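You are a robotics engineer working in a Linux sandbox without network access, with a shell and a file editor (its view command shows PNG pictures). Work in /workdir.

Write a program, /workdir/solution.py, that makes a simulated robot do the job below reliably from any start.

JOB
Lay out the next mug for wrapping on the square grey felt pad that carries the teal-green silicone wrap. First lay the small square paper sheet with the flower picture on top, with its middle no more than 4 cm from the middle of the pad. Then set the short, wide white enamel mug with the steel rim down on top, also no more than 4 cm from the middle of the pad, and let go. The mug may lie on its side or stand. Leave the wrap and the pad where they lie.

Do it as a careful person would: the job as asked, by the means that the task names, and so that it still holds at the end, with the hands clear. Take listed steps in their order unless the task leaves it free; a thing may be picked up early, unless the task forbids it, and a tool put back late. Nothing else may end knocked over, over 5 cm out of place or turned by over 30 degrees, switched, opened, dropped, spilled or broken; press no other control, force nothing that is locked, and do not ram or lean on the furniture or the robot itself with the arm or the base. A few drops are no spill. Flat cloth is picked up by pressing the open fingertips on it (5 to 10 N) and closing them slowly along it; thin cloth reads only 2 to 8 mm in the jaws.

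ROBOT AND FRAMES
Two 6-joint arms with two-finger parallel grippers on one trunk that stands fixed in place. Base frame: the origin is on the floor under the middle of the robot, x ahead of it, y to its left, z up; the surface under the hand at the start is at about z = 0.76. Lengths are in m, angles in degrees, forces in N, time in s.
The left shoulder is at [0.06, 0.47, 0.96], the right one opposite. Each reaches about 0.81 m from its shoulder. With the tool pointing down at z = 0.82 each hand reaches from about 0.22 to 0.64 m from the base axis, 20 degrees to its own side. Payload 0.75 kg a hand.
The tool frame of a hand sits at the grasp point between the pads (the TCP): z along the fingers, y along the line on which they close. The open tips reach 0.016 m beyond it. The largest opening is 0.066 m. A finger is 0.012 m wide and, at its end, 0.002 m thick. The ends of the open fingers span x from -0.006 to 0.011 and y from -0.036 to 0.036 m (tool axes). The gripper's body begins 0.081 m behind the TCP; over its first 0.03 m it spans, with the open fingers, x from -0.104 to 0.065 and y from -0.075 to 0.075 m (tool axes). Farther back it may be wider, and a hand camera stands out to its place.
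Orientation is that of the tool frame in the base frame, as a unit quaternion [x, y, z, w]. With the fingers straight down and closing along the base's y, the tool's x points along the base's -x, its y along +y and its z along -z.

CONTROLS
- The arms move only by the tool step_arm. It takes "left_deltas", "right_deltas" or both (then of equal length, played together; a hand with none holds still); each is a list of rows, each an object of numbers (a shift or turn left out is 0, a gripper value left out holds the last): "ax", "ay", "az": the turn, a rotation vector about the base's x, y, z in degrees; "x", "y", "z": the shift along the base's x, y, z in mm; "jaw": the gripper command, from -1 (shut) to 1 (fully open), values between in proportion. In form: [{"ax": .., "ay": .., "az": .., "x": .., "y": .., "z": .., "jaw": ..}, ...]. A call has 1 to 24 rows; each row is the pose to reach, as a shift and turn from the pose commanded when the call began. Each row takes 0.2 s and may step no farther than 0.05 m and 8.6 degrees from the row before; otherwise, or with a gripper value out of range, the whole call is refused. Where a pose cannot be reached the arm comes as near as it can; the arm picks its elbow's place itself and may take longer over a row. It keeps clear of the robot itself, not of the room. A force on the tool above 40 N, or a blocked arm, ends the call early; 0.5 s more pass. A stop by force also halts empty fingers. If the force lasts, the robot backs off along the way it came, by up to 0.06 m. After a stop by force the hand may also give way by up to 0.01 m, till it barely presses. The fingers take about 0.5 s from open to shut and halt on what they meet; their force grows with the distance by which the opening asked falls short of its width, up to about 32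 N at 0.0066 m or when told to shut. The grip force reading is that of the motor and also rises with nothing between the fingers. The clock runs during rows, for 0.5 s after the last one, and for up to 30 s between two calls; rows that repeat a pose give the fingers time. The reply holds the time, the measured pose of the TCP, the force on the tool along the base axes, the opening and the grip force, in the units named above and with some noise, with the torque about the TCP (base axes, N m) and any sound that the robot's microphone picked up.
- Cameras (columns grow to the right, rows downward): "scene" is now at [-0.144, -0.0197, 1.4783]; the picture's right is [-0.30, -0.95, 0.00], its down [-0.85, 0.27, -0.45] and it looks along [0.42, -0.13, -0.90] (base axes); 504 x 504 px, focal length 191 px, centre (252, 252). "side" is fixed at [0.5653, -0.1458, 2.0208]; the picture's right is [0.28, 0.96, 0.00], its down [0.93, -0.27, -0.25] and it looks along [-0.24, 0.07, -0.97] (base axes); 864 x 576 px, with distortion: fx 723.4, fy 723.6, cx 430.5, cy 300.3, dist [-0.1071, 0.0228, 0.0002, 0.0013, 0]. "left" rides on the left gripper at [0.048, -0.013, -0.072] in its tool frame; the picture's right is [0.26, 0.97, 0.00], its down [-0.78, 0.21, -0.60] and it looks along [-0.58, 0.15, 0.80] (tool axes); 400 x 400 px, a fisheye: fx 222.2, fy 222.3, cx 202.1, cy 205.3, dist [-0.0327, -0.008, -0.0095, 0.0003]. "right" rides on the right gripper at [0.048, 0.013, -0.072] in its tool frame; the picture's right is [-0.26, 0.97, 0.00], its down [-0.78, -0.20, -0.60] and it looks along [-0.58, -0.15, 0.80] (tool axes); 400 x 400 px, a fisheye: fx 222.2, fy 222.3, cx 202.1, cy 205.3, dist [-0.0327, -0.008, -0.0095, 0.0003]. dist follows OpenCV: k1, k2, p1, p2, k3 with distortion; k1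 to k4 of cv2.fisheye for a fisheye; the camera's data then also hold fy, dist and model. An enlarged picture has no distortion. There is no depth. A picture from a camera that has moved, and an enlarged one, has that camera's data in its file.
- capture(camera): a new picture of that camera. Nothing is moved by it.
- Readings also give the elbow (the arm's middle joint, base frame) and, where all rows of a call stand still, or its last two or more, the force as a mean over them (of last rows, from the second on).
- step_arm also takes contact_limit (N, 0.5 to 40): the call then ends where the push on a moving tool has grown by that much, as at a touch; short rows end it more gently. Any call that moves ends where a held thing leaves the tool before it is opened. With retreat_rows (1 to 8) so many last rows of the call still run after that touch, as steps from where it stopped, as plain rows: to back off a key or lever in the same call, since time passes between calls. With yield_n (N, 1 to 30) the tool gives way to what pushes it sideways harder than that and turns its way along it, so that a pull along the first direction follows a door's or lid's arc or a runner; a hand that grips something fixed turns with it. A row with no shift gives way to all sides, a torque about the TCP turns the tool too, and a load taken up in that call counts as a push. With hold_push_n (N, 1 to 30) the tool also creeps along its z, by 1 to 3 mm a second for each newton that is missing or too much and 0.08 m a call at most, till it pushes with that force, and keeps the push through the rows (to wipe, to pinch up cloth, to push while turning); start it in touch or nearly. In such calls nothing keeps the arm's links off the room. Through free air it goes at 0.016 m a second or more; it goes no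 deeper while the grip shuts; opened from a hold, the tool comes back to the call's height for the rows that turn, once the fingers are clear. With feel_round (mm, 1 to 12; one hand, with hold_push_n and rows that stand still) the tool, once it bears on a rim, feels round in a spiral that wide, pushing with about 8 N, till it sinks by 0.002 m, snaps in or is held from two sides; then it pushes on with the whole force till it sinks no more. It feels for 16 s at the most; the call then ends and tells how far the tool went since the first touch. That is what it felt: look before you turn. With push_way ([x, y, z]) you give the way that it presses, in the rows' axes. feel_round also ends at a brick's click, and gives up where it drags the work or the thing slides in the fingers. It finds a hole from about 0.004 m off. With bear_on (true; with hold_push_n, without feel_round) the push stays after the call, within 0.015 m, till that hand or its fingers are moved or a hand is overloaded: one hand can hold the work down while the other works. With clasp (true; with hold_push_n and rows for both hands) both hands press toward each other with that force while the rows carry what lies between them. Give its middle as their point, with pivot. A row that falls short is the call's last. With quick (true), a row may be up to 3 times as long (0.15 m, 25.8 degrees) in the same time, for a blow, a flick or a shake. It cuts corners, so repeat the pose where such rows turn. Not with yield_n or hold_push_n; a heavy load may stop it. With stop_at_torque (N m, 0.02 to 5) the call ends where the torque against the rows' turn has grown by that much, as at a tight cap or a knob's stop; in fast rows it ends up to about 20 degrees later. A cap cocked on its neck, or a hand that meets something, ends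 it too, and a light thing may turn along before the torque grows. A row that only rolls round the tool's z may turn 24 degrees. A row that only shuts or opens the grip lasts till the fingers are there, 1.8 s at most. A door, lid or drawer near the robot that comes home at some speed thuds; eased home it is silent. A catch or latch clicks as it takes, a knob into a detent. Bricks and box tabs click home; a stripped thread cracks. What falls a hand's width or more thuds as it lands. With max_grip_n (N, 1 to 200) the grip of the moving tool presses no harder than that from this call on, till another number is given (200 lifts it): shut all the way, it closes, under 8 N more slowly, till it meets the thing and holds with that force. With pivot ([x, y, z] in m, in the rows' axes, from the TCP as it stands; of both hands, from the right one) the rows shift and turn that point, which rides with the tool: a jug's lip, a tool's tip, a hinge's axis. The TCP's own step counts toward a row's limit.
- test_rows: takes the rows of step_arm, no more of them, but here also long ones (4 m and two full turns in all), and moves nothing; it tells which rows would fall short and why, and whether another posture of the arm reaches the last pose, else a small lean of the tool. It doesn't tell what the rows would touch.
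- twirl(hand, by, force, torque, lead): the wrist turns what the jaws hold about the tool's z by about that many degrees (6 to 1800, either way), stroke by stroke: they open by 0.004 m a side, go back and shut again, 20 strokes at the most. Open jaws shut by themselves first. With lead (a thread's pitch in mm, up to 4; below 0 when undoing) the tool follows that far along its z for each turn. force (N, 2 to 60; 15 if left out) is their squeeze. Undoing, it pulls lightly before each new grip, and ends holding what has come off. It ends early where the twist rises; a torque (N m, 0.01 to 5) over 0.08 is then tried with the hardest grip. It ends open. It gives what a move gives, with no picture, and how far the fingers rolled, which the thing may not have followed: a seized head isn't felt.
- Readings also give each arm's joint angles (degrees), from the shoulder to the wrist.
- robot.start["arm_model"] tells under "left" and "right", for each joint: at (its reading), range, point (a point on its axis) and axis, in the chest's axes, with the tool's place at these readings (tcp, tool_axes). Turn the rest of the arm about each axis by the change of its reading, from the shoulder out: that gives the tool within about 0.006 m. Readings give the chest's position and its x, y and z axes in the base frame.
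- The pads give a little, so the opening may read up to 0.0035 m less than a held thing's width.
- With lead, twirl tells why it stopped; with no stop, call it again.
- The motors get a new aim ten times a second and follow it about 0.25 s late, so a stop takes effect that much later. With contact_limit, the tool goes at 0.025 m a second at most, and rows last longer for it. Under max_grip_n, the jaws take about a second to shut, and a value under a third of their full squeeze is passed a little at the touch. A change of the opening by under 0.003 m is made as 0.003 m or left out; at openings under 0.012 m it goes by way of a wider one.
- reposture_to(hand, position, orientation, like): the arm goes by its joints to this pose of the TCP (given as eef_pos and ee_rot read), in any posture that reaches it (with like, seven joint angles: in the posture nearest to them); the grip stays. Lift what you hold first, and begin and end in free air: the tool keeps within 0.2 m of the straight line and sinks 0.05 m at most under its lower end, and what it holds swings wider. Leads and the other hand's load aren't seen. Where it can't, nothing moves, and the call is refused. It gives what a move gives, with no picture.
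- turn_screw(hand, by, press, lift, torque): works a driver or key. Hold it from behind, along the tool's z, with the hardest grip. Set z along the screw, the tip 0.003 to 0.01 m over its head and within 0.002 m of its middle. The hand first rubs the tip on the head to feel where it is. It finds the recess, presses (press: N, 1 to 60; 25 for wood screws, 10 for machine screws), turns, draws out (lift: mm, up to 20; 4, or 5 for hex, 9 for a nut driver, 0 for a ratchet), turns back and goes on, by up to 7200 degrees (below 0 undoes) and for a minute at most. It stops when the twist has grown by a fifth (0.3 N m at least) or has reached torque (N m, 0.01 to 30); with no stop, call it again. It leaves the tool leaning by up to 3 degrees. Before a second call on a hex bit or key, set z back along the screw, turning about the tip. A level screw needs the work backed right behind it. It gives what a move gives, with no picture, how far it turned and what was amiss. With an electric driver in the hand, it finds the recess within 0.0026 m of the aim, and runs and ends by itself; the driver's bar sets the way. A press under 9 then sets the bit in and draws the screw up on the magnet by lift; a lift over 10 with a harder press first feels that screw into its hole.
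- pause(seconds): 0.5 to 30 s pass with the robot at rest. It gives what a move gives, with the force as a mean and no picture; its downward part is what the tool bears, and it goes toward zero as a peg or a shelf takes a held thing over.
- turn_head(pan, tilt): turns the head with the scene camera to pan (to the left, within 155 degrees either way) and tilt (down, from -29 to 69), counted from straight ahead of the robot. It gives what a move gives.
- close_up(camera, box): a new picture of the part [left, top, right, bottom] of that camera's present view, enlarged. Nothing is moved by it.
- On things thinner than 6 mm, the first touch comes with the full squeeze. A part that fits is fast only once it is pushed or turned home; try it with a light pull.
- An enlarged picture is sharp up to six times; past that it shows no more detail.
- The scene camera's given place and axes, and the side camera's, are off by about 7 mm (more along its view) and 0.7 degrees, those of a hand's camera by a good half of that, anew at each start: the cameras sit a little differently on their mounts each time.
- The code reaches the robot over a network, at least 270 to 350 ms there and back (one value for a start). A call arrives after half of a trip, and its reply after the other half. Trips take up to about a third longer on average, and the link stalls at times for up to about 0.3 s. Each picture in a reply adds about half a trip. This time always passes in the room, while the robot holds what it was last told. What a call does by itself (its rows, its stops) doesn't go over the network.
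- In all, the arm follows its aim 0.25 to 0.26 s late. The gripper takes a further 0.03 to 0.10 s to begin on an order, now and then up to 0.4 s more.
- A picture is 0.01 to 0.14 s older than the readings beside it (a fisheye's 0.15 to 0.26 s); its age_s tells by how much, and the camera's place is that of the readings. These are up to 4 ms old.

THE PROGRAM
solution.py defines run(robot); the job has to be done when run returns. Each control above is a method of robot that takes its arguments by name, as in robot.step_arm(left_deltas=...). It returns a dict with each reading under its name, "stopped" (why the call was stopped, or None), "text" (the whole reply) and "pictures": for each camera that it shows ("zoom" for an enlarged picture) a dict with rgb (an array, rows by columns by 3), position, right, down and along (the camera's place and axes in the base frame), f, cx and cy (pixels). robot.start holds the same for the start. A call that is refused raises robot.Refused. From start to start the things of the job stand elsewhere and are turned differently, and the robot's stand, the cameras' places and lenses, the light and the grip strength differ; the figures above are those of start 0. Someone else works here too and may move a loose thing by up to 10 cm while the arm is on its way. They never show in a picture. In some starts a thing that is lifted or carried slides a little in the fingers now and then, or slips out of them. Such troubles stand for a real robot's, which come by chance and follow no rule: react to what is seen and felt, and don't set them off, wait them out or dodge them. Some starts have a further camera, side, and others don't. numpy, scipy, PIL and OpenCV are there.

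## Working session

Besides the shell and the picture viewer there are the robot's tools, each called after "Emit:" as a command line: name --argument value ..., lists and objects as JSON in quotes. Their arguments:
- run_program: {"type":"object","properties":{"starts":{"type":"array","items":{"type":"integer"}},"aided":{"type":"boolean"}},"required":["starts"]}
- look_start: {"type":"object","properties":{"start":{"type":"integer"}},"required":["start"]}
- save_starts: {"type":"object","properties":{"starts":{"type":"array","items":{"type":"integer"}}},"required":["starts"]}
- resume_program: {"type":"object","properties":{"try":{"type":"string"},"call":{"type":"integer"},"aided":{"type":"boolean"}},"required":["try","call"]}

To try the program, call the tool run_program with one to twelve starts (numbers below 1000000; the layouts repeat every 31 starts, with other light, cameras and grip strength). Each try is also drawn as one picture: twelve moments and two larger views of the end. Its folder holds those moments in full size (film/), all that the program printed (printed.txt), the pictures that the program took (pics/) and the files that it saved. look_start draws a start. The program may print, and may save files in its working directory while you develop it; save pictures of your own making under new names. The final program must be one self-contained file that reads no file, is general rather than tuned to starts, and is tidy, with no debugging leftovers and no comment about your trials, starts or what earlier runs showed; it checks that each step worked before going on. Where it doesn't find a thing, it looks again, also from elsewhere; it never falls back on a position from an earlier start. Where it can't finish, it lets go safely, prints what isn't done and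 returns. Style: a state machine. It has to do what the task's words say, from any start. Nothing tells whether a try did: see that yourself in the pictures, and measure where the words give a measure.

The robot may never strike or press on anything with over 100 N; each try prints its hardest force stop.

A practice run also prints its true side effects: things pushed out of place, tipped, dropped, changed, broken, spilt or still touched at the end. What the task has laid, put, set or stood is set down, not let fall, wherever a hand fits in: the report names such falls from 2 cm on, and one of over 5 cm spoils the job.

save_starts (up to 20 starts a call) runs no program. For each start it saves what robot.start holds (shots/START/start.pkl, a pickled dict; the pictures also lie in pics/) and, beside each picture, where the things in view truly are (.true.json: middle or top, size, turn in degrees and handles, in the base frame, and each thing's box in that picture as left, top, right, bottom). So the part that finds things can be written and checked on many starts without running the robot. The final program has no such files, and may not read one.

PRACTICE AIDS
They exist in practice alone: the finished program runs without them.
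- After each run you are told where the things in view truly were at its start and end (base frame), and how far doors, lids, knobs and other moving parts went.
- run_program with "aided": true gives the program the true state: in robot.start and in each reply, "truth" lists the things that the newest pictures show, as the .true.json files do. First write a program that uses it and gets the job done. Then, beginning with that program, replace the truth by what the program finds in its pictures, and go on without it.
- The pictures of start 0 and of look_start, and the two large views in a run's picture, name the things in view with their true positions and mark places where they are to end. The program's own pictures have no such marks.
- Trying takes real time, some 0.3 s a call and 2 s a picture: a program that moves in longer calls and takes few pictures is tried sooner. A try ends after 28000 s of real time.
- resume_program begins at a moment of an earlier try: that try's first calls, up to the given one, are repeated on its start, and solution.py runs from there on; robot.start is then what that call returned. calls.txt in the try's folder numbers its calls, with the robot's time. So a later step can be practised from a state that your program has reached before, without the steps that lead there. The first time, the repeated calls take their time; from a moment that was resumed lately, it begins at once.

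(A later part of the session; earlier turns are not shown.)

```bash
cd /workdir && ls && cat build.sh && wc -l src/*.py && cat src/b_robot.py
```

```text
__pycache__
base.py
build.sh
claims
core.py
dev_drop.py
dev_pinch.py
dev_tail.py
dv.py
e1.py
e2.py
e3.py
geo.py
harness.py
lay.py
mont.py
mx.py
mz.py
pics
pin.sh
runs
shots
show.sh
solution.py
src
src_v1
start0
t1.py
t2.py
th.py
tsum.py
tv1.py
vis.py
x_close.py
x_slide.py
#!/bin/bash
cd /workdir
cat src/a_vision.py src/b_robot.py > core.py
if [ "$1" = final ]; then cp core.py solution.py; else cat core.py dev_tail.py > solution.py; fi
python -m pyflakes core.py 2>/dev/null; python -c "import ast;ast.parse(open('solution.py').read())"
  480 src/a_vision.py
  530 src/b_robot.py
 1010 total


class Setback(Exception):
    """A step did not work; the job goes on from a new survey."""


def pointing_down(yaw):
    return Rot.from_euler("z", yaw, degrees=True) * Rot.from_quat([0, 1, 0, 0])


def tipped(outward, degrees):
    """The turn that lowers the outward finger and swings the fingertips the other way."""
    return Rot.from_rotvec(np.cross(UP, outward) * degrees, degrees=True)


def jaw_for(opening):
    return float(np.clip(2 * opening / FULL_OPENING - 1, -1, 1))


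class Link:
    """The robot and its newest readings."""

    def __init__(self, robot):
        self.robot = robot
        self.readings = dict(robot.start)

    def call(self, control, **arguments):
        try:
            reply = getattr(self.robot, control)(**arguments)
        except self.robot.Refused as refusal:
            raise Setback(f"{control} was refused: {refusal}") from refusal
        self.readings.update(reply)
        return reply

    def picture(self, camera):
        return self.call("capture", camera=camera)["pictures"][camera]


class Head:
    def __init__(self, link):
        self.link = link
        self.angles = self.overview = None

    def turn(self, pan, tilt):
        if self.angles != (pan, tilt):
            self.link.call("turn_head", pan=pan, tilt=tilt)
            self.angles, self.overview = (pan, tilt), self.link.picture("scene")

    def view(self, mid, half):
        """An enlarged picture of the level disc round mid."""
        size = min(self.overview["rgb"].shape[:2])
        pixels = project(self.overview, mid + half * heading(np.arange(0, 360, 30.0)))
        width = int(np.clip(np.ptp(pixels, axis=0).max(), 16, size))
        left, top = (int(v) for v in np.clip((pixels.min(0) + pixels.max(0) - width) / 2, 0, size - width))
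        box = [left, top, left + width, top + width]
        return self.link.call("close_up", camera="scene", box=box)["pictures"]["zoom"]


class Arm:
    """Moves the fingertips. Its readings are corrected by what its camera last saw of the work."""

    def __init__(self, link, side):
        self.link, self.side = link, side
        self.sign = 1 if side == "left" else -1
        chest = link.readings["chest position"], np.array(link.readings["chest axes"])
        self.shoulder = chest[0] + np.array(link.readings["arm_model"][side]["point"][1]) @ chest[1]
        self.finger_sightings = []
        self.tilt_error = np.zeros(2)
        self.forget_correction()

    def forget_correction(self):
        self.shift_error, self.turn_error = np.zeros(3), Rot.identity()

    @property
    def read_pose(self):
        readings = self.link.readings
        return np.array(readings[self.side + "_eef_pos"]), Rot.from_quat(readings[self.side + "_ee_rot"])

    @property
    def rot(self):
        return self.turn_error * self.read_pose[1]

    @property
    def tip(self):
        return self.read_pose[0] + self.shift_error + self.rot.apply(FINGER_END)

    @property
    def opening(self):
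        return self.link.readings[self.side + "_opening"]

    @property
    def mount_error(self):
        """How far the fingers are from where the camera's data put them."""
        return self.rot.apply(np.median(self.finger_sightings or [np.zeros(3)], axis=0))

    def azimuth(self, place):
        return bearing(place - self.shoulder)

    def picture(self):
        cam = self.link.picture(self.side)
        if self.opening > FULL_OPENING - 0.001:
            offset = fingers_offset(cam, *self.read_pose)
            if offset is not None:
                self.finger_sightings.append(offset)
        return cam

    def correct(self, cam, pose):
        """Take over the shift and turn by which this picture's camera was found to be off."""
        tcp, rot = self.read_pose
        self.turn_error = Rot.from_rotvec(pose[3:])
        seen = cam["position"] + pose[:3] + self.turn_error.apply(tcp - cam["position"])
        self.shift_error = seen + self.mount_error - tcp

    def rows(self, rows, **options):
        reply = self.link.call("step_arm", **{self.side + "_deltas": rows}, **options)
        if reply["stopped"]:
            raise Setback(reply["stopped"])

    def shift(self, shift, turn=(0, 0, 0), step=0.035, opening=None, **options):
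        count = max(1.0, np.linalg.norm(shift) / step, np.linalg.norm(turn) / 7)
        calls = int(np.ceil(count / 24))
        count = int(np.ceil(count / calls))
        each = np.concatenate([np.multiply(shift, 1000), turn]) / calls / count
        jaw = {} if opening is None else {"jaw": jaw_for(opening)}
        for _ in range(calls):
            self.rows([{**dict(zip(("x", "y", "z", "ax", "ay", "az"), (each * i).tolist())), **jaw}
                       for i in range(1, count + 1)], **options)

    def move(self, tip, rot=None, within=None, **options):
        """Go straight to the pose; with within, make up for what the soft joints leave undone."""
        rot = self.rot if rot is None else rot
        for _ in range(1 if within is None else 3):
            shift = tip - self.tip + self.rot.apply(FINGER_END) - rot.apply(FINGER_END)
            self.shift(shift, (rot * self.rot.inv()).as_rotvec(degrees=True), **options)
            if within is not None and np.linalg.norm(tip - self.tip) < within:
                break

    def rise(self, height, **options):
        if self.tip[2] < height - 0.005:
            self.move(at_height(self.tip, height), **options)

    def press(self, force, rows, **options):
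        self.rows([{"x": 0.0}] * rows, hold_push_n=force, **options)

    def ease_jaws(self, opening, rows, **options):
        self.rows([{"jaw": jaw_for(w)} for w in np.linspace(self.opening, opening, rows + 1)[1:]], **options)

    def park(self):
        self.forget_correction()
        place = np.array([PARK[0], PARK[1] * self.sign, PARK[2]])
        if np.linalg.norm(self.tip - place) > 0.04:
            self.rise(TRAVEL_Z)
            self.move(place, pointing_down(0), opening=FULL_OPENING)


class Job:
    """The state machine: each state is a method that returns the next one."""

    def __init__(self, robot):
        self.link = Link(robot)
        self.head = Head(self.link)
        self.arms = [Arm(self.link, "left"), Arm(self.link, "right")]
        self.pad = self.sheet = self.print = self.rim = None
        self.pinches = [0, 0, 0, 0]
        self.spot = self.outward = self.depth = self.handle = self.mug_in_hand = None
        self.corner = self.mug_home = self.holding = None
        self.mug_taken = self.setting_aside = False
        self.surveys = 0
        self.undone = [SHEET_UNDONE, MUG_UNDONE]

    def run(self):
        state = self.survey
        while state is not None:
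            try:
                state = state()
            except Setback as setback:
                print(f"{state.__name__}: {setback}")
                state = self.survey if state == self.recover else self.recover
                if self.surveys >= MAX_SURVEYS:
                    break
        print("Not done: " + "; ".join(self.undone) if self.undone else "Done.")

    # ----- looking

    def nearest_arm(self, place):
        return min(self.arms, key=lambda arm: apart(arm.shoulder, place))

    def in_work_area(self, place):
        return place[0] < WORK_DEPTH and apart(self.nearest_arm(place).shoulder, place) < 0.7

    def wide_views(self, sign):
        """Pictures of the table, this side first, from one viewpoint after another."""
        for pan, tilt in HEAD_ANGLES:
            self.head.turn(pan, tilt)
            for side in (sign, -sign):
                mid = np.array([0.42, 0.28 * side, TABLE_Z])
                yield self.head.view(mid, 0.36), mid
        self.head.turn(*HEAD_ANGLES[0])
        for arm in sorted(self.arms, key=lambda arm: -sign * arm.sign):
            mid = np.array([0.40, 0.22 * arm.sign, TABLE_Z])
            arm.move(at_height(mid, PARK[2]), pointing_down(0))
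            cam = arm.picture()
            arm.park()
            yield cam, mid

    def look_at_pad(self, around):
        cam = self.head.view(around, 0.24)
        return find_pad(cam, around, 0.3, 0.002)

    def look_for_pad(self):
        pad = self.pad and self.look_at_pad(self.pad.mid)
        if pad:
            return pad
        for cam, mid in self.wide_views(1):
            rough = find_pad(cam, mid, 0.5, 0.004)
            pad = rough and self.look_at_pad(rough.mid)
            if pad:
                return pad
        raise Setback("the pad is not to be seen")

    def ground(self, place):
        """Height of what lies under this place."""
        return WRAP_Z if beyond_pad(self.pad, place) < 0 else TABLE_Z

    def look_at_sheet(self, around):
        around = at_height(around, self.ground(around) + 0.001)
        cam = self.head.view(around, 0.1)
        if self.print is not None:
            return self.print.find(cam, around)
        sheet, self.print = learn_sheet(cam, around)
        return sheet

    def look_for_sheet(self):
        sheet = self.sheet and self.look_at_sheet(self.sheet.mid)
        if sheet:
            return sheet
        for cam, mid in self.wide_views(1):
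            for spot in filter(self.in_work_area, flower_spots(cam, mid, 0.36)):
                sheet = self.look_at_sheet(spot)
                if sheet:
                    return sheet
        raise Setback("the sheet is not to be seen face up")

    def look_at_mug(self, around):
        around = at_height(around, self.ground(around) + MUG_HEIGHT)
        cam = self.head.view(around, 0.1)
        for spot in rim_spots(cam, around, 0.11)[:1]:
            rim, radius, share = fit_rim(cam, spot)
            if share > 0.7 and abs(radius - RIM_RADIUS) < 0.0025:
                return rim
        return None

    def look_for_mug(self):
        rim = None if self.rim is None else self.look_at_mug(self.rim)
        if rim is not None:
            return rim
        for cam, mid in self.wide_views(-1):
            for spot in filter(self.in_work_area, rim_spots(cam, mid + MUG_HEIGHT * UP, 0.36)):
                rim = self.look_at_mug(spot)
                if rim is not None:
                    return rim
        raise Setback("the mug is not to be seen standing")

    def survey(self):
        """With the hands clear, see how things lie and choose what to do next."""
        self.surveys += 1
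        for arm in self.arms:
            arm.park()
        self.head.turn(*HEAD_ANGLES[0])
        self.undone = [SHEET_UNDONE, MUG_UNDONE]
        self.pad = self.look_for_pad()
        if self.mug_taken:
            self.rim = self.look_for_mug()
        covered = self.mug_taken and apart(self.rim, self.pad.mid) < 0.13
        sheet = covered and sheet_under_mug(self.head.view(self.pad.mid, 0.22), self.pad,
                                            self.rim, self.handle, self.sheet.mid)
        self.sheet = sheet or self.look_for_sheet()
        sheet_off = apart(self.sheet.mid, self.pad.mid)
        mug_off = max(apart(self.rim + along * heading(self.handle), self.pad.mid)
                      for along in (0, HANDLE_LENGTH / 2)) if covered else np.inf
        self.undone = [text for text, off in zip(self.undone, (sheet_off, mug_off)) if off > ALLOWED]
        if max(sheet_off, mug_off) < GOOD_ENOUGH or self.surveys >= MAX_SURVEYS:
            return None
        self.setting_aside = sheet_off >= GOOD_ENOUGH
        if self.setting_aside and not covered:
            return self.approach_sheet
        if not self.mug_taken:
            self.rim = self.mug_home = self.look_for_mug()
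        return self.approach_mug

    def recover(self):
        """Put down whatever is still held and draw the hand up."""
        arm, holding, self.holding = self.arm, self.holding, None
        if holding == "sheet" and arm.opening > EMPTY_OPENING:
            drop = max(arm.tip[2] - self.ground(arm.tip) - 0.01, 0)
            arm.shift(drop * (0.25 * self.outward - UP), step=0.01)
            arm.ease_jaws(0.024, 5)
        elif holding == "mug" and arm.opening > EMPTY_OPENING:
            self.stand_mug()
        arm.rise(TRAVEL_Z, step=0.02)
        return self.survey

    # ----- the sheet

    def sight_sheet(self, tolerance):
        """Correct the hand's pose by the print; a jump means that the sheet was moved."""
        before = self.arm.tip
        cam = self.arm.picture()
        pose = self.print.correction(cam, self.sheet)
        if pose is None:
            raise Setback("the hand's camera does not see the sheet where it lay")
        if any(self.pinches):
            pose = with_tilt(cam, pose, self.arm.tilt_error, self.spot)
        self.arm.tilt_error = pose[3:5]
        self.arm.correct(cam, pose)
        if apart(self.arm.tip, before) > tolerance:
            raise Setback("the sheet has moved")

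    def hand_yaw(self, outward, place):
        """Of the two yaws that close the jaws along outward, the one easier for the wrist."""
        easy = self.arm.azimuth(place) + 30 * self.arm.sign
        return min((bearing(outward) + 90, bearing(outward) - 90), key=lambda yaw: abs(wrapped(yaw - easy)))

    def plan_pinch(self):
        """Choose a corner at which both fingers come down on the bare table, if there is one."""
        arm = self.nearest_arm(self.sheet.mid)
        ways = heading(self.sheet.yaw + 45 + 90 * np.arange(4))
        corners = self.sheet.mid + SHEET_REACH * ways
        free = [i for i in range(4)
                if all(beyond_pad(self.pad, corners[i] + along * ways[i]) > 0.02 for along in (-0.025, 0.012))]
        if not free:
            return False
        self.corner = min(free, key=lambda i: apart(arm.shoulder, corners[i]) + 0.05 * self.pinches[i])
        self.depth = min(PINCH_DEPTH + 0.004 * self.pinches[self.corner], 0.030)
        self.arm, self.outward = arm, ways[self.corner]
        self.spot = corners[self.corner] - self.outward * (self.depth - PINCH_GAP) / 2
        return True

    def plan_slide(self):
        self.arm = self.nearest_arm((self.sheet.mid + self.pad.mid) / 2)
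        self.outward = heading(self.arm.azimuth(self.sheet.mid) + 180)
        self.spot = self.sheet.mid + 0.035 * heading(bearing(self.pad.mid - self.sheet.mid))

    def approach_sheet(self):
        pinching = self.plan_pinch()
        if not pinching:
            self.plan_slide()
        arm = self.arm
        arm.picture()
        self.spot = at_height(self.spot, self.ground(self.spot) + 0.001)
        self.sheet = Sheet(at_height(self.sheet.mid, self.spot[2]), self.sheet.yaw)
        yaw = self.hand_yaw(self.outward, self.sheet.mid)
        beside = self.sheet.mid + 0.085 * self.outward + 0.04 * heading(yaw)
        arm.move(beside + 0.07 * UP, pointing_down(yaw), opening=FULL_OPENING)
        self.sight_sheet(0.06)
        still = self.look_at_sheet(self.sheet.mid)
        if still and apart(still.mid, self.sheet.mid) > 0.004:
            raise Setback("the sheet has moved")
        return self.pinch_sheet if pinching else self.slide_sheet

    def slide_sheet(self):
        """A sheet that already lies on the pad is drawn to its middle under the shut fingertips."""
        arm = self.arm
        rot = tipped(self.outward, SHEET_LEAN) * pointing_down(self.hand_yaw(self.outward, self.sheet.mid))
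        arm.move(self.spot + 0.035 * UP, rot, opening=0)
        arm.move(self.spot + 0.008 * UP, rot, within=0.004, step=0.01)
        arm.press(SLIDE_FORCE, 8, push_way=[0, 0, -1])
        way = at_height(self.pad.mid - self.sheet.mid, 0)
        self.sheet = Sheet(self.pad.mid, self.sheet.yaw)
        arm.shift(way, step=0.005, hold_push_n=SLIDE_FORCE, push_way=[0, 0, -1])
        arm.shift(0.06 * UP, step=0.012)
        return self.survey

    def pinch_sheet(self):
        """One fingertip on the corner, the other just beyond it; closing gathers the corner up."""
        arm = self.arm
        rot = tipped(self.outward, 1.5) * pointing_down(self.hand_yaw(self.outward, self.sheet.mid))
        arm.move(self.spot + 0.025 * UP, rot)
        self.sight_sheet(0.015)
        arm.move(self.spot + 0.008 * UP, rot, opening=self.depth + PINCH_GAP)
        self.sight_sheet(0.01)
        arm.move(self.spot + 0.002 * UP, rot, step=0.003)
        arm.press(PINCH_FORCE, 8)
        self.sight_sheet(0.01)
        self.pinches[self.corner] += 1
        self.holding = "sheet"
        # A corner that curls over can end the call as if it had slipped; the lift tells.
        with suppress(Setback):
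            arm.ease_jaws(0, 1, hold_push_n=PINCH_FORCE)
        return self.lift_sheet

    def lift_sheet(self):
        arm = self.arm
        upright = pointing_down(self.hand_yaw(self.outward, self.sheet.mid))
        arm.shift(0.05 * UP, step=0.01)
        arm.move(at_height(arm.tip, SHEET_CARRY_Z), tipped(self.outward, SHEET_LEAN) * upright, step=0.015)
        lying = self.look_at_sheet(self.sheet.mid)
        if lying:
            self.sheet = lying
            raise Setback("the sheet has stayed down")
        return self.lay_sheet

    def lay_sheet(self):
        """The far corner lands first; the hand then draws back as it sinks, so that the sheet lies flat."""
        arm = self.arm
        self.pad = self.look_at_pad(self.pad.mid) or self.pad
        outward = heading(arm.azimuth(self.pad.mid) + 180)
        rot = Rot.from_euler("z", bearing(outward) - bearing(self.outward), degrees=True) * arm.rot
        spot = self.pad.mid + outward * (SHEET_REACH - self.depth + 0.008)
        self.outward = outward
        arm.move(at_height(spot - 0.03 * outward, SHEET_CARRY_Z), rot, within=0.006, step=0.02)
        self.sheet = Sheet(self.pad.mid, self.sheet.yaw)
        arm.move(spot + 0.008 * UP, rot, within=0.004, step=0.01)
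        arm.ease_jaws(0.024, 5)
        self.holding = None
        arm.shift(0.06 * UP + 0.02 * outward, step=0.012)
        return self.survey

    # ----- the mug

    def sight_mug(self, tolerance):
        """Correct the hand's place by the rim; a jump means that the mug was moved."""
        before = self.arm.tip
        cam = self.arm.picture()
        seen = rim_from_hand(cam, self.rim - self.arm.shift_error)
        if seen is None:
            raise Setback("the hand's camera does not see the mug where it stood")
        self.arm.correct(cam, np.concatenate([self.rim - seen, np.zeros(3)]))
        if np.linalg.norm(self.arm.tip - before) > tolerance:
            raise Setback("the mug has moved")
        return cam, seen

    def check_hold(self):
        """See that the mug is in the jaws, and how it hangs there."""
        arm = self.arm
        if arm.opening < EMPTY_OPENING:
            raise Setback("the mug is not in the jaws")
        cam = arm.picture()
        offset = arm.shift_error - arm.mount_error
        seen = rim_from_hand(cam, arm.tip + arm.rot.apply(self.mug_in_hand) - offset)
        if seen is not None:
            self.mug_in_hand = arm.rot.inv().apply(seen + offset - arm.tip)

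    def move_mug(self, foot, rot, **options):
        """Bring the middle of the mug's foot to this place."""
        self.rim = foot + MUG_HEIGHT * UP
        self.arm.move(self.rim - rot.apply(self.mug_in_hand), rot, **options)

    def approach_mug(self):
        arm = self.arm = self.nearest_arm((self.rim + self.pad.mid) / 2)
        arm.picture()
        scores = np.zeros(len(BEARINGS))
        for yaw, height in ((0, 0.06), (-50 * arm.sign, 0.08), (50 * arm.sign, 0.08)):
            arm.move(self.rim + 0.03 * heading(yaw) + height * UP, pointing_down(yaw), opening=FULL_OPENING)
            scores = np.maximum(scores, handle_scores(*self.sight_mug(0.04)))
            if scores.max() > 0.006:
                break
        self.handle = BEARINGS[scores.argmax()]
        return self.grip_mug

    def grip_mug(self):
        """One finger inside the wall, one outside, well away from the handle."""
        arm = self.arm
        free = [a for a in np.arange(0, 360, 5.0) if abs(wrapped(a - self.handle)) >= 60]
        self.outward = heading(min(free, key=lambda a: abs(wrapped(a - arm.azimuth(self.pad.mid) - 180))))
        rot = pointing_down(self.hand_yaw(self.outward, self.rim))
        spot = self.rim + self.outward * (RIM_RADIUS - 0.001)
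        arm.move(spot + 0.04 * UP, rot)
        self.sight_mug(0.02)
        arm.move(spot + 0.012 * UP, rot, within=0.003)
        self.sight_mug(0.012)
        arm.move(spot - (GRIP_DEPTH - 0.004) * UP, rot, step=0.01, opening=0.05)
        self.sight_mug(0.012)
        arm.move(spot - GRIP_DEPTH * UP, rot, within=0.002)
        self.mug_in_hand = arm.rot.inv().apply(self.rim - arm.tip)
        arm.ease_jaws(0, 6)
        self.holding, self.mug_taken = "mug", True
        return self.lift_mug

    def lift_mug(self):
        self.move_mug(at_height(self.rim, MUG_CARRY_Z), self.arm.rot, within=0.004, step=0.01)
        self.check_hold()
        return self.carry_mug

    def way_onto_pad(self, start):
        """A place at the pad's edge from which the way to its middle passes neither end of the wrap."""
        ways = [a for a in np.arange(0, 360, 5.0) if abs(np.sin(np.radians(a - self.pad.yaw))) > 0.66]
        gates = [gate for gate in self.pad.mid + 0.17 * heading(ways)
                 if gate[0] > 0.24 and apart(gate, self.arm.shoulder) < 0.58]
        return min(gates, key=lambda gate: apart(gate, start), default=start)

    def carry_mug(self):
        arm = self.arm
        self.pad = self.look_at_pad(self.pad.mid) or self.pad
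        turn = wrapped(arm.azimuth(self.pad.mid) + 180 - bearing(self.outward))
        rot = Rot.from_euler("z", turn, degrees=True) * arm.rot
        self.handle += turn
        if self.setting_aside:
            route = [self.way_onto_pad(self.mug_home), self.mug_home]
        else:
            route = [(self.pad.mid + self.sheet.mid) / 2 - HANDLE_LENGTH / 4 * heading(self.handle)]
            if apart(self.rim, self.pad.mid) > 0.12:
                route.insert(0, self.way_onto_pad(self.rim))
        for place in route:
            self.move_mug(at_height(place, MUG_CARRY_Z), rot, within=0.005, step=0.02)
            self.check_hold()
        return self.set_mug

    def stand_mug(self):
        """Lower the mug till it stands, then let go."""
        arm = self.arm
        rim = arm.tip + arm.rot.apply(self.mug_in_hand)
        self.move_mug(at_height(rim, self.ground(rim) + 0.005), arm.rot, step=0.005)
        for _ in range(3):
            height = arm.tip[2]
            arm.press(3, 6)
            if height - arm.tip[2] < 0.004:
                break
        arm.ease_jaws(0.035, 6)
        self.holding = None

    def set_mug(self):
        self.stand_mug()
        self.arm.rise(self.rim[2] + 0.04, step=0.012)
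        return self.survey


def run(robot):
    Job(robot).run()
```

```bash
cd /workdir && cat src/a_vision.py; cat dev_tail.py; cat dev_drop.py
```

```text
"""Lay the flower sheet, then the enamel mug, on the middle of the felt pad.

The head camera finds the pad, the sheet and the mug; a hand's own camera guides it over the last
centimetres. The sheet is pinched up by one corner, the mug is taken by its rim. Every step is
checked in a new picture, and whatever went wrong is taken up again from a fresh survey.
"""
from collections import namedtuple
from contextlib import suppress

import cv2
import numpy as np
from scipy.ndimage import map_coordinates
from scipy.optimize import least_squares
from scipy.spatial.transform import Rotation as Rot

# The things of the job (m).
TABLE_Z = 0.76
PAD_SIDE, PAD_Z, WRAP_Z = 0.25, 0.772, 0.776
WRAP_LENGTH, WRAP_WIDTH = 0.205, 0.12
SHEET_SIDE = 0.10
SHEET_REACH = SHEET_SIDE / np.sqrt(2)
RIM_RADIUS, MUG_HEIGHT, HANDLE_LENGTH = 0.042, 0.077, 0.029

# The robot (m).
BEARINGS = np.arange(0, 360, 2.0)
UP = np.array([0.0, 0.0, 1.0])
FINGER_CORNER = np.array([0.009, 0.033, 0.015])
FINGER_END = np.array([0.0045, 0.0, 0.015])
FULL_OPENING, EMPTY_OPENING = 0.066, 0.0003
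PARK = (0.32, 0.52, 1.0)
TRAVEL_Z = 0.94
HEAD_ANGLES = ((0, 55), (30, 48), (-30, 48))
WORK_DEPTH = 0.66

# How the job is done.
PINCH_DEPTH, PINCH_GAP = 0.022, 0.008
PINCH_FORCE, SLIDE_FORCE = 5, 2
SHEET_CARRY_Z, SHEET_LEAN = 0.91, 20
GRIP_DEPTH, MUG_CARRY_Z = 0.026, 0.801
ALLOWED, GOOD_ENOUGH = 0.04, 0.032
MAX_SURVEYS = 9

SHEET_UNDONE = "the sheet is not seen within 4 cm of the pad's middle"
MUG_UNDONE = "the mug is not seen standing within 4 cm of the pad's middle"

Pad = namedtuple("Pad", "mid yaw")
Sheet = namedtuple("Sheet", "mid yaw")


# ---------------------------------------------------------------------------------- geometry

def turn2(degrees):
    c, s = np.cos(np.radians(degrees)), np.sin(np.radians(degrees))
    return np.array([[c, -s], [s, c]])


def heading(degrees):
    """The level unit vector(s) at this angle."""
    a = np.radians(degrees)
    return np.stack([np.cos(a), np.sin(a), np.zeros_like(a)], -1)


def bearing(vector):
    return float(np.degrees(np.arctan2(vector[1], vector[0])))


def wrapped(degrees):
    return (degrees + 180) % 360 - 180


def apart(a, b):
    """Distance seen from above."""
    return float(np.hypot(a[0] - b[0], a[1] - b[1]))


def at_height(xy, z):
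    xy = np.asarray(xy, float)[..., :2]
    return np.concatenate([xy, np.full(xy.shape[:-1] + (1,), z)], -1)


def square_grid(half, res):
    n = int(round(half / res))
    a = np.arange(-n, n + 1) * res
    return np.stack(np.meshgrid(a, a, indexing="ij"), -1)


# ---------------------------------------------------------------------------------- pictures

def project(cam, points):
    """Pixel (column, row) of base-frame points in a plain or a fisheye picture."""
    d = np.asarray(points, float) - cam["position"]
    x, y, z = d @ cam["right"], d @ cam["down"], d @ cam["along"]
    if cam.get("model") == "fisheye":
        r = np.hypot(x, y)
        angle = np.arctan2(r, z)
        bent = angle * (1 + sum(k * angle ** (2 * i + 2) for i, k in enumerate(cam["dist"])))
        scale = bent / np.maximum(r, 1e-9)
    else:
        scale = 1 / np.maximum(z, 1e-3)
    return np.stack([cam["cx"] + cam["f"] * x * scale,
                     cam["cy"] + cam.get("fy", cam["f"]) * y * scale], -1)


def sample(image, pixels):
    pixels = pixels.astype(np.float32)
    return cv2.remap(image.astype(np.float32), pixels[..., 0], pixels[..., 1], cv2.INTER_LINEAR)


def blur(image, sigma):
    return cv2.GaussianBlur(image.astype(np.float32), (0, 0), sigma)


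def grown(mask, size):
    return cv2.dilate(mask.astype(np.uint8), np.ones((size, size), np.uint8)) > 0


def correlate(image, kernel):
    return cv2.filter2D(image.astype(np.float32), -1, kernel.astype(np.float32),
                        borderType=cv2.BORDER_CONSTANT)


def peak(score):
    return np.unravel_index(np.argmax(score), score.shape)


def white_of(image):
    """The colour of the white table or paper in this picture."""
    value = image.mean(-1)
    low, high = np.percentile(value, [75, 95])
    return np.maximum(np.median(image[(value >= low) & (value <= high)], 0), 1.0)


def top_view(cam, mid, half, res):
    """The level plane through mid as seen from above, white at 1, and each pixel's place."""
    places = at_height(square_grid(half, res) + mid[:2], mid[2])
    image = sample(cam["rgb"], project(cam, places))
    return image / white_of(image), places


def is_teal(image):
    r, g, b = np.moveaxis(image, -1, 0)
    return (r < 0.5 * g) & (g > 0.85 * b) & (g > 0.18)


def lightness(image):
    """1 on the white table or paper, 0 on the pad, the wrap and the robot."""
    return np.clip((image.min(-1) - 0.55) / 0.15, 0, 1)


def tint(image):
    """Red against green and yellow against blue, whatever the brightness."""
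    r, g, b = np.moveaxis(image, -1, 0)
    total = r + g + b + 0.15
    return np.stack([(r - g) / total, ((r + g) / 2 - b) / total], -1).astype(np.float32)


def could_be_paper(image):
    return ~grown((image.mean(-1) < 0.33) | is_teal(image), 5)


def outline_kernel(grid, side, yaw, band):
    """Responds with 1 to a light square on a dark ground."""
    depth = side / 2 - np.abs(grid @ turn2(yaw)).max(-1)
    inner, outer = (depth > 0) & (depth < band), (depth <= 0) & (depth > -band)
    return inner / inner.sum() - outer / outer.sum()


# ----------------------------------------------------------------------------------- the pad

def find_pad(cam, around, half, res):
    """The dark square with the teal wrap across its middle; either may be partly hidden."""
    image, places = top_view(cam, at_height(around, (TABLE_Z + PAD_Z) / 2), half, res)
    light = lightness(image)
    teal = is_teal(top_view(cam, at_height(around, WRAP_Z), half, res)[0])
    grid = square_grid(0.75 * PAD_SIDE + 0.01, res)

    def best_at(yaw):
        local = np.abs(grid @ turn2(yaw))
        wrap = (local < [WRAP_LENGTH / 2, WRAP_WIDTH / 2]).all(-1)
        felt = (local < [WRAP_LENGTH / 2, PAD_SIDE / 2 - 0.015]).all(-1) & ~wrap
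        cover = correlate(teal, (1.0 * wrap - felt) / wrap.sum())
        edge = -correlate(light, outline_kernel(grid, PAD_SIDE + 0.004, yaw, 0.012))
        spot = peak(cover + edge)
        return cover[spot] + edge[spot], yaw, cover[spot], edge[spot], spot

    rough = max(map(best_at, np.arange(0, 180, 6)))[1]
    _, yaw, cover, edge, spot = max(map(best_at, rough + np.arange(-4.5, 5, 1.5)))
    if cover < 0.15 or edge < 0.25:
        return None
    return Pad(at_height(places[spot], WRAP_Z), yaw)


def beyond_pad(pad, places):
    """How far outside the pad's edge these places are; below 0 on the pad."""
    return np.abs((places - pad.mid)[..., :2] @ turn2(pad.yaw)).max(-1) - PAD_SIDE / 2


# --------------------------------------------------------------------------------- the sheet

def flower_spots(cam, around, half):
    """Places where petals and leaves lie together on white, the likeliest first."""
    res = 0.0015
    image, places = top_view(cam, at_height(around, TABLE_Z + 0.005), half, res)
    red, yellow = np.moveaxis(tint(blur(image, 0.8)), -1, 0)
    paper = could_be_paper(image)
    petal = paper & ((red > 0.04) | (yellow < -0.06))
    leaf = paper & (red < -0.035)
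    disc = np.linalg.norm(square_grid(0.05, res), axis=-1) < 0.05
    petals, leaves, white = (correlate(m, disc / disc.sum())
                             for m in (petal, leaf, (image.min(-1) > 0.65) & ~petal & ~leaf))
    score = np.minimum(petals, leaves) * (white > 0.4)
    spots = []
    while len(spots) < 3 and score.max() > 0.008:
        distance = np.linalg.norm(places - places[peak(score)], axis=-1)
        spots.append(places[(petal | leaf) & (distance < 0.055)].mean(0))
        score[distance < 0.11] = 0
    return spots


def rough_square(cam, around):
    """Middle and turn of the faint square outline round the print."""
    res = 0.0005
    image, _ = top_view(cam, around, 0.1, res)
    value = image.mean(-1)
    inked = np.linalg.norm(blur(tint(image), 1.5), axis=-1) > 0.025
    slope = np.stack(np.gradient(blur(np.log(value + 0.03), 1.2)), -1)
    slope[grown(inked | (value < 0.55), 9)] = 0
    n, k, search = len(value) // 2, int(SHEET_SIDE / 2 / res), int(0.025 / res)
    grid = square_grid(n, 1)

    def edge_pairs(across):
        lines = np.abs(cv2.blur(np.clip(across, -0.02, 0.02), (21, 1)))
        lines = np.sqrt(np.abs(cv2.dilate(cv2.blur(lines, (2 * k - 20, 1)), np.ones((5, 1)))))
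        return np.roll(lines, k, 0) + np.roll(lines, -k, 0)

    def best_at(yaw):
        turned = sample(slope @ turn2(yaw), (grid @ turn2(yaw).T + n)[..., ::-1])
        score = edge_pairs(turned[..., 0]) + edge_pairs(turned[..., 1].T).T
        score = score[n - search:n + search + 1, n - search:n + search + 1]
        return score.max(), yaw, peak(score)

    _, yaw, spot = max(map(best_at, np.arange(-45, 45, 1.5)))
    return around[:2] + turn2(yaw) @ (np.array(spot) - search) * res, yaw


def sheet_corners(cam, around):
    """The four corners, from a line fitted to each edge."""
    mid, yaw = rough_square(cam, around)
    grey = cam["rgb"].mean(-1)
    along, across = np.linspace(-0.045, 0.045, 91), np.linspace(-0.004, 0.004, 81)
    strip = np.stack(np.meshgrid(SHEET_SIDE / 2 + across, along, indexing="ij"), -1)
    offset, slant = np.meshgrid(np.arange(-30, 31), np.arange(-15, 16), indexing="ij")
    rows = np.clip(np.round(40 + offset[..., None] + slant[..., None] * along / 0.045), 0, 80)
    edges = []
    for quarter in range(4):
        turn = turn2(yaw + 90 * quarter)
        values = sample(grey, project(cam, at_height(strip @ turn.T + mid, around[2])))
        values = cv2.GaussianBlur(np.log(values + 5), (0, 0), sigmaX=2, sigmaY=4)
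        fall = np.clip(-np.gradient(values, axis=0), -0.003, 0.003)
        line = peak(fall[rows.astype(int), np.arange(len(along))].mean(-1))
        edges.append([mid + turn @ [SHEET_SIDE / 2 + (offset[line] + end * slant[line]) * 1e-4, end * 0.045]
                      for end in (-1, 1)])
    corners = []
    for (a, b), (c, d) in zip(edges, edges[1:] + edges[:1]):
        corners.append(a + np.linalg.solve(np.stack([b - a, c - d], 1), c - a)[0] * (b - a))
    return np.array(corners)


class Print:
    """The sheet's picture, learnt from a close view, by which it is found again in any camera."""

    HALF, RES = 0.048, 0.001

    def __init__(self, cam, corners, z):
        own = np.array([[1, 1], [-1, 1], [-1, -1], [1, -1]]) * SHEET_SIDE / 2
        warp = cv2.getPerspectiveTransform(np.float32(own * 1000), np.float32(corners * 1000))
        self.grid = square_grid(self.HALF, self.RES)
        places = at_height(cv2.perspectiveTransform(self.grid * 1000, warp) / 1000, z)
        image = sample(blur(cam["rgb"], 0.8), project(cam, places))
        self.tint = tint(image / white_of(image))

    def search(self, cam, around, half, yaws, scales=(1.0,)):
        """The best match within the plane through around: likeness, turn, scale and place."""
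        image, places = top_view(cam, around, half, self.RES)
        seen = blur(tint(image) * could_be_paper(image)[..., None], 1.5)
        grid = square_grid(0.044, self.RES)
        best = (-1.0, 0.0, 1.0, around)
        for scale in scales:
            for yaw in yaws:
                pixels = (grid @ turn2(yaw) / scale + self.HALF) / self.RES
                pattern = blur(sample(self.tint, pixels[..., ::-1]), 1.5)
                score = cv2.matchTemplate(seen, pattern, cv2.TM_CCOEFF_NORMED)
                if score.max() > best[0]:
                    best = (score.max(), yaw, scale, places[tuple(np.add(peak(score), len(grid) // 2))])
        return best

    def find(self, cam, around):
        """The sheet, where it lies flat and face up near this place."""
        _, yaw, _, mid = self.search(cam, around, 0.09, np.arange(0, 360, 8))
        likeness, yaw, _, mid = self.search(cam, mid, 0.07, yaw + np.arange(-6, 6.1, 1.0))
        return Sheet(mid, wrapped(yaw)) if likeness > 0.6 else None

    def correction(self, cam, sheet):
        """Shift and turn that bring a hand camera to its true place against the sheet, or None."""
        _, yaw, scale, seen_at = self.search(cam, sheet.mid, 0.12, sheet.yaw + np.arange(-15, 16, 3),
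                                             (0.88, 1.0, 1.13))
        back = Rot.from_euler("z", sheet.yaw - yaw, degrees=True)
        position = sheet.mid + back.apply(cam["position"] - seen_at) / scale
        pose = np.concatenate([position - cam["position"], back.as_rotvec()])
        places = at_height(self.grid @ turn2(sheet.yaw).T + sheet.mid[:2], sheet.mid[2])
        for sigma in (3, 1.5, 0.8):
            patch = sample(cam["rgb"], project(displaced(cam, pose), places))
            white = white_of(patch)
            clear = ~grown(~could_be_paper(patch / white), 3)
            if clear.mean() < 0.3:
                return None
            seen = tint(cam["rgb"] / white)
            wanted = blur(self.tint * clear[..., None], sigma)[clear]

            def misfit(trial):
                column, row = np.moveaxis(project(displaced(cam, trial), places), -1, 0)
                got = np.stack([map_coordinates(seen[..., k], [row, column], order=1) for k in (0, 1)], -1)
                got = np.c_[blur(got * clear[..., None], sigma)[clear], np.ones(clear.sum())]
                return (got @ np.linalg.lstsq(got, wanted, rcond=None)[0] - wanted).ravel()

            fit = least_squares(misfit, pose, x_scale=[0.001] * 3 + [0.01] * 3, max_nfev=15)
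            pose = fit.x
        explained = 1 - np.sum(fit.fun ** 2) / np.sum((wanted - wanted.mean(0)) ** 2)
        return pose if explained > 0.7 else None


def displaced(cam, pose):
    """The camera after a shift (pose[:3]) and a turn about its own place (pose[3:])."""
    turn = Rot.from_rotvec(pose[3:])
    axes = {name: turn.apply(cam[name]) for name in ("right", "down", "along")}
    return {**cam, **axes, "position": cam["position"] + pose[:3]}


def with_tilt(cam, pose, tilt, pivot):
    """The camera's correction if its tilt is known and the rest is the sheet's slope about pivot."""
    back = Rot.from_rotvec([*(tilt - pose[3:5]), 0])
    position = pivot + back.apply(cam["position"] + pose[:3] - pivot)
    return np.r_[position - cam["position"], tilt, pose[5]]


def learn_sheet(cam, around):
    """The sheet and its print, if a square of the right size lies round this spot."""
    corners = sheet_corners(cam, around)
    sides = corners - np.roll(corners, -1, 0)
    if np.abs(np.linalg.norm(sides, axis=1) - SHEET_SIDE).max() > 0.005:
        return None, None
    yaw = bearing(sum(turn2(-90 * i) @ side for i, side in enumerate(sides)))
    return Sheet(at_height(corners.mean(0), around[2]), yaw), Print(cam, corners, around[2])


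def sheet_under_mug(cam, pad, rim, handle, last_seen):
    """The sheet on the pad, from the white that shows round the mug; a corner may be folded."""
    res = 0.002
    image, places = top_view(cam, pad.mid, 0.2, res)
    shown = beyond_pad(pad, places) < -0.008
    parts = ((rim, RIM_RADIUS), (rim + (RIM_RADIUS + HANDLE_LENGTH / 2) * heading(handle), HANDLE_LENGTH / 2))
    for top, radius in parts:
        for level in top - np.linspace(0, MUG_HEIGHT, 12)[:, None] * UP:
            scale = (cam["position"][2] - pad.mid[2]) / (cam["position"][2] - level[2])
            shadow = cam["position"] + (level - cam["position"]) * scale
            shown &= np.linalg.norm(places - shadow, axis=-1) > radius * scale + 0.002
    grid = square_grid(SHEET_REACH + res, res)
    area = (SHEET_SIDE / res) ** 2
    bare = (is_teal(image) | (image.max(-1) < 0.55)) & shown
    doubt = correlate(bare, np.linalg.norm(grid, axis=-1) < 0.47 * SHEET_SIDE) / area
    doubt += 0.5 * np.linalg.norm(places - last_seen, axis=-1)

    def best_at(yaw):
        square = np.abs(grid @ turn2(yaw)).max(-1) < SHEET_SIDE / 2
        score = correlate(lightness(image) * shown, square) / area - doubt
        return score.max(), yaw, peak(score)

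    share, yaw, spot = max(map(best_at, np.arange(0, 90, 3.0)))
    return Sheet(places[spot], yaw) if share > 0.01 else None


# ----------------------------------------------------------------------------------- the mug

def thin_dark_lines(image, width):
    """How much darker each pixel is than both its sides; 0 on and beside the black robot."""
    value = blur(image.mean(-1), 0.6)
    around = cv2.morphologyEx(value, cv2.MORPH_CLOSE,
                              cv2.getStructuringElement(cv2.MORPH_ELLIPSE, (width, width)))
    return np.clip(1 - value / np.maximum(around, 0.05), 0, 0.3) * ~grown(around < 0.3, 3)


def rim_spots(cam, around, half):
    """Middles of thin dark rings of the rim's size at the height of around, the best first."""
    res = 0.001
    image, places = top_view(cam, around, half, res)
    lines = thin_dark_lines(image, 7)
    off_ring = np.abs(np.linalg.norm(square_grid(RIM_RADIUS + 0.012, res), axis=-1) - RIM_RADIUS)
    ring, beside = off_ring < 0.002, (off_ring > 0.004) & (off_ring < 0.010)
    score = correlate(lines, ring / ring.sum() - beside / beside.sum())
    spots = []
    while len(spots) < 5 and score.max() > 0.015:
        spots.append(places[peak(score)])
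        score[np.linalg.norm(places - spots[-1], axis=-1) < 0.05] = 0
    return spots


def fit_rim(cam, around):
    """The ring near around: middle, radius and the share of it that is seen.

    A mug that stands tilted shows an oval; its true radius is then the one across the line of sight.
    """
    res = 0.0005
    image, _ = top_view(cam, around, 0.07, res)
    lines = blur(thin_dark_lines(image, 13), 1.5)
    angles = np.arange(0, 360, 4.0)
    rays = heading(angles)[:, :2]
    across = bearing(around - cam["position"]) + 90
    oval = np.c_[np.ones(len(angles)), heading(2 * (angles - across))[:, :2] - [1, 0]]
    mid, shape = np.zeros(2), np.array([RIM_RADIUS, 0, 0])
    for band in (0.009, 0.005, 0.003, 0.002):
        radii = oval @ shape + np.arange(-band, band, res / 2)[:, None]
        profile = sample(lines, ((mid + radii[..., None] * rays) / res + len(lines) // 2)[..., ::-1])
        seen = profile.max(0) > 0.08
        if seen.sum() < 15:
            return around, RIM_RADIUS, 0.0
        points = (mid + radii[profile.argmax(0), np.arange(len(rays)), None] * rays)[seen]

        def misfit(p):
            return np.r_[np.linalg.norm(points - p[:2], axis=1) - oval[seen] @ p[2:], 0.5 * p[3:]]

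        fit = least_squares(misfit, [*mid, *shape], loss="cauchy", f_scale=0.0007, x_scale=0.001)
        mid, shape = fit.x[:2], fit.x[2:]
    return around + at_height(mid, 0), shape[0], np.sum(np.abs(fit.fun[:-2]) < 0.0012) / len(rays)


def rim_from_hand(cam, expected):
    """The rim's middle from a hand camera; the ring's apparent size gives its height."""
    best_share, best = 0.35, None
    for rise in (0, -0.012, 0.012):
        for spot in rim_spots(cam, expected + rise * UP, 0.11)[:1]:
            mid, radius, share = fit_rim(cam, spot)
            if share > best_share:
                best_share, best = share, cam["position"] + (mid - cam["position"]) * RIM_RADIUS / radius
    return best


def handle_scores(cam, rim):
    """For each of BEARINGS, how plainly a bar of the enamel's cool white sticks out from the rim."""
    res = 0.0005
    image, _ = top_view(cam, rim - 0.012 * UP, 0.075, res)
    light = ~grown(image.min(-1) < 0.6, 5)
    cool = np.clip(-blur(tint(image), 1.5)[..., 0], -0.01, 0.02) * light
    radii = RIM_RADIUS + np.arange(0.007, 0.0181, 0.001)[:, None, None]

    def strip(offsets):
        spots = [radii * heading(BEARINGS) + offset * heading(BEARINGS + 90) for offset in offsets]
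        return sample(cool, np.concatenate(spots)[..., 1::-1] / res + len(cool) // 2).mean(0)

    beside = np.linspace(0.008, 0.012, 5)
    return strip(np.linspace(-0.004, 0.004, 9)) - np.maximum(strip(beside), strip(-beside))


# --------------------------------------------------------------------------------- the hands

def fingers_offset(cam, tcp, rot):
    """Where the open fingers are seen against where the camera's data put them (tool axes)."""
    value = blur(cam["rgb"].max(-1), 0.6)
    corners = FINGER_CORNER * [[1, -1, 1], [1, 1, 1]]
    found = []
    for corner in corners:
        expected = project(cam, tcp + rot.apply(corner))
        pixels = expected + square_grid(24, 0.25)
        patch = sample(value, pixels)
        dark, light = np.percentile(patch, [3, 60])
        finger = pixels[patch <= dark + 0.35 * (light - dark)]
        tipward = project(cam, tcp + rot.apply(corner + [0.001, -0.0007 * np.sign(corner[1]), 0])) - expected
        found.append(finger[np.argmax(finger @ tipward)])
    fit = least_squares(lambda d: (project(cam, tcp + rot.apply(corners + d)) - found).ravel(),
                        np.zeros(3), x_scale=0.001)
    return fit.x if np.abs(fit.fun).max() < 2 and np.linalg.norm(fit.x) < 0.02 else None


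# ---- DEV LOGGING
import sys as _sys, time as _time, pickle as _pk
_T={}
_log=open('log.txt','w',buffering=1)
def _L(*a): print(*a,file=_log)
_r=lambda v,n=3:np.round(np.asarray(v,float),n).tolist()
_call=Link.call
def _c(self,control,**k):
    self.n=getattr(self,'n',0)+1
    rep=_call(self,control,**k)
    for t in (rep.get('truth') or {}).get('things',[]) if isinstance(rep.get('truth'),dict) else (rep.get('truth') or []): _T[t['name']]=t
    st=self.readings
    if control=='step_arm':
        h='left' if 'left_deltas' in k else 'right'; rows=k[h+'_deltas']
        _L(f'  {self.n} t{st["t"]} {h} n{len(rows)}',{a:round(b,1) for a,b in rows[-1].items() if abs(b)>0.05},{a:b for a,b in k.items() if 'deltas' not in a} or '','->',st[h+'_eef_pos'],'F',st[h+'_ft_force'],'op',st[h+'_opening'],st[h+'_finger_force'],rep['stopped'] or '',[l for l in rep['text'].split('\n') if 'sound' in l or 'hear' in l] or '')
    elif control in('capture','close_up'):
        s=_T.get('coaster transfer sheet');m=_T.get('enamel mug');p=_T.get('pressing pad')
        _L(f'  {self.n} t{st["t"]} {control} {k.get("camera")}',*([] if not s else ['S',s['centre'],[round(q[2]*1000)-761 for q in s['own_corners']],s['lies_open']]),*([] if not m else ['M',m['centre'],m['yaw'],m['tilt']]),*([] if not p else ['P',p['centre']]))
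        _pk.dump(({a:b for a,b in st.items() if a not in('pictures','arm_model')},dict(_T)),open(f'r{self.n:03d}.pkl','wb'))
    return rep
Link.call=_c
def _fmt(o):
    if isinstance(o,np.ndarray): return str(_r(o,4)) if o.size<10 else 'arr'
    if isinstance(o,(tuple,list)): return '('+', '.join(map(_fmt,o))+')'
    if isinstance(o,(float,np.floating)): return f'{o:.4f}'
    if isinstance(o,dict): return 'cam'
    return getattr(o,'__name__',None) or str(o)[:30]
def _trace(owner,name,post=None):
    fn=owner[name] if isinstance(owner,dict) else getattr(owner,name)
    def w(*a,**k):
        t=_time.time()
        try: o=fn(*a,**k)
        except Setback as e: _L('!!',name,e); raise
        _L('*',name,'->',_fmt(o),f'{_time.time()-t:.1f}s',post(*a) if post else ''); return o
    w.__name__=name
    if isinstance(owner,dict): owner[name]=w
    else: setattr(owner,name,w)
for _n in ('find_pad','flower_spots','learn_sheet','rim_from_hand','sheet_under_mug','fingers_offset'): _trace(globals(),_n)
_trace(Print,'find')
_a=lambda j,*x:f'tip {_r(j.arm.tip,4)} err {_r(j.arm.shift_error,4)} {_r(j.arm.turn_error.as_rotvec(degrees=True),1)}'
_trace(Job,'sight_sheet',lambda j,*x:_a(j)+f' corner {SHEET_REACH-(j.arm.tip-j.sheet.mid)@j.outward+j.arm.opening/2:.4f} lat {(j.arm.tip-j.sheet.mid)@np.cross(UP,j.outward):.4f} roll {np.degrees(np.arcsin(j.arm.rot.apply([0,0,1])@-j.outward)):.1f}')
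_trace(Job,'sight_mug',_a); _trace(Job,'check_hold',lambda j:str(_r(j.mug_in_hand,4)))
_hs=handle_scores
def handle_scores(c,r):
    s=_hs(c,r);_L('* handle_scores ->',BEARINGS[s.argmax()],round(1000*s.max(),1));return s
for _n in [n for n in vars(Job) if n.startswith(('look_at_mug','survey','recover','approach','pinch','slide','lift','lay','grip','carry','set_'))]: _trace(Job,_n)

# ---- EXPERIMENT: let the sheet go in the first carry
import os as _os
def _claim(name,L):
    for i,e in enumerate(L):
        try: _os.mkdir(f'/workdir/claims/{name}_{i}'); print('EXP',e); return e
        except FileExistsError: pass
_lay=Job.lay_sheet
def lay_sheet(self):
    if not getattr(self,'_dropped',0):
        self._dropped=1; f=_claim(NAME,FR); arm=self.arm
        goal=at_height(self.pad.mid+self.outward*0.03,SHEET_CARRY_Z)
        arm.move(arm.tip+(goal-arm.tip)*f,step=0.02); arm.ease_jaws(0.014,2)
        self.holding=None; raise Setback('dropped on purpose')
    return _lay(self)
Job.lay_sheet=lay_sheet
Job.approach_mug=lambda self:None
```

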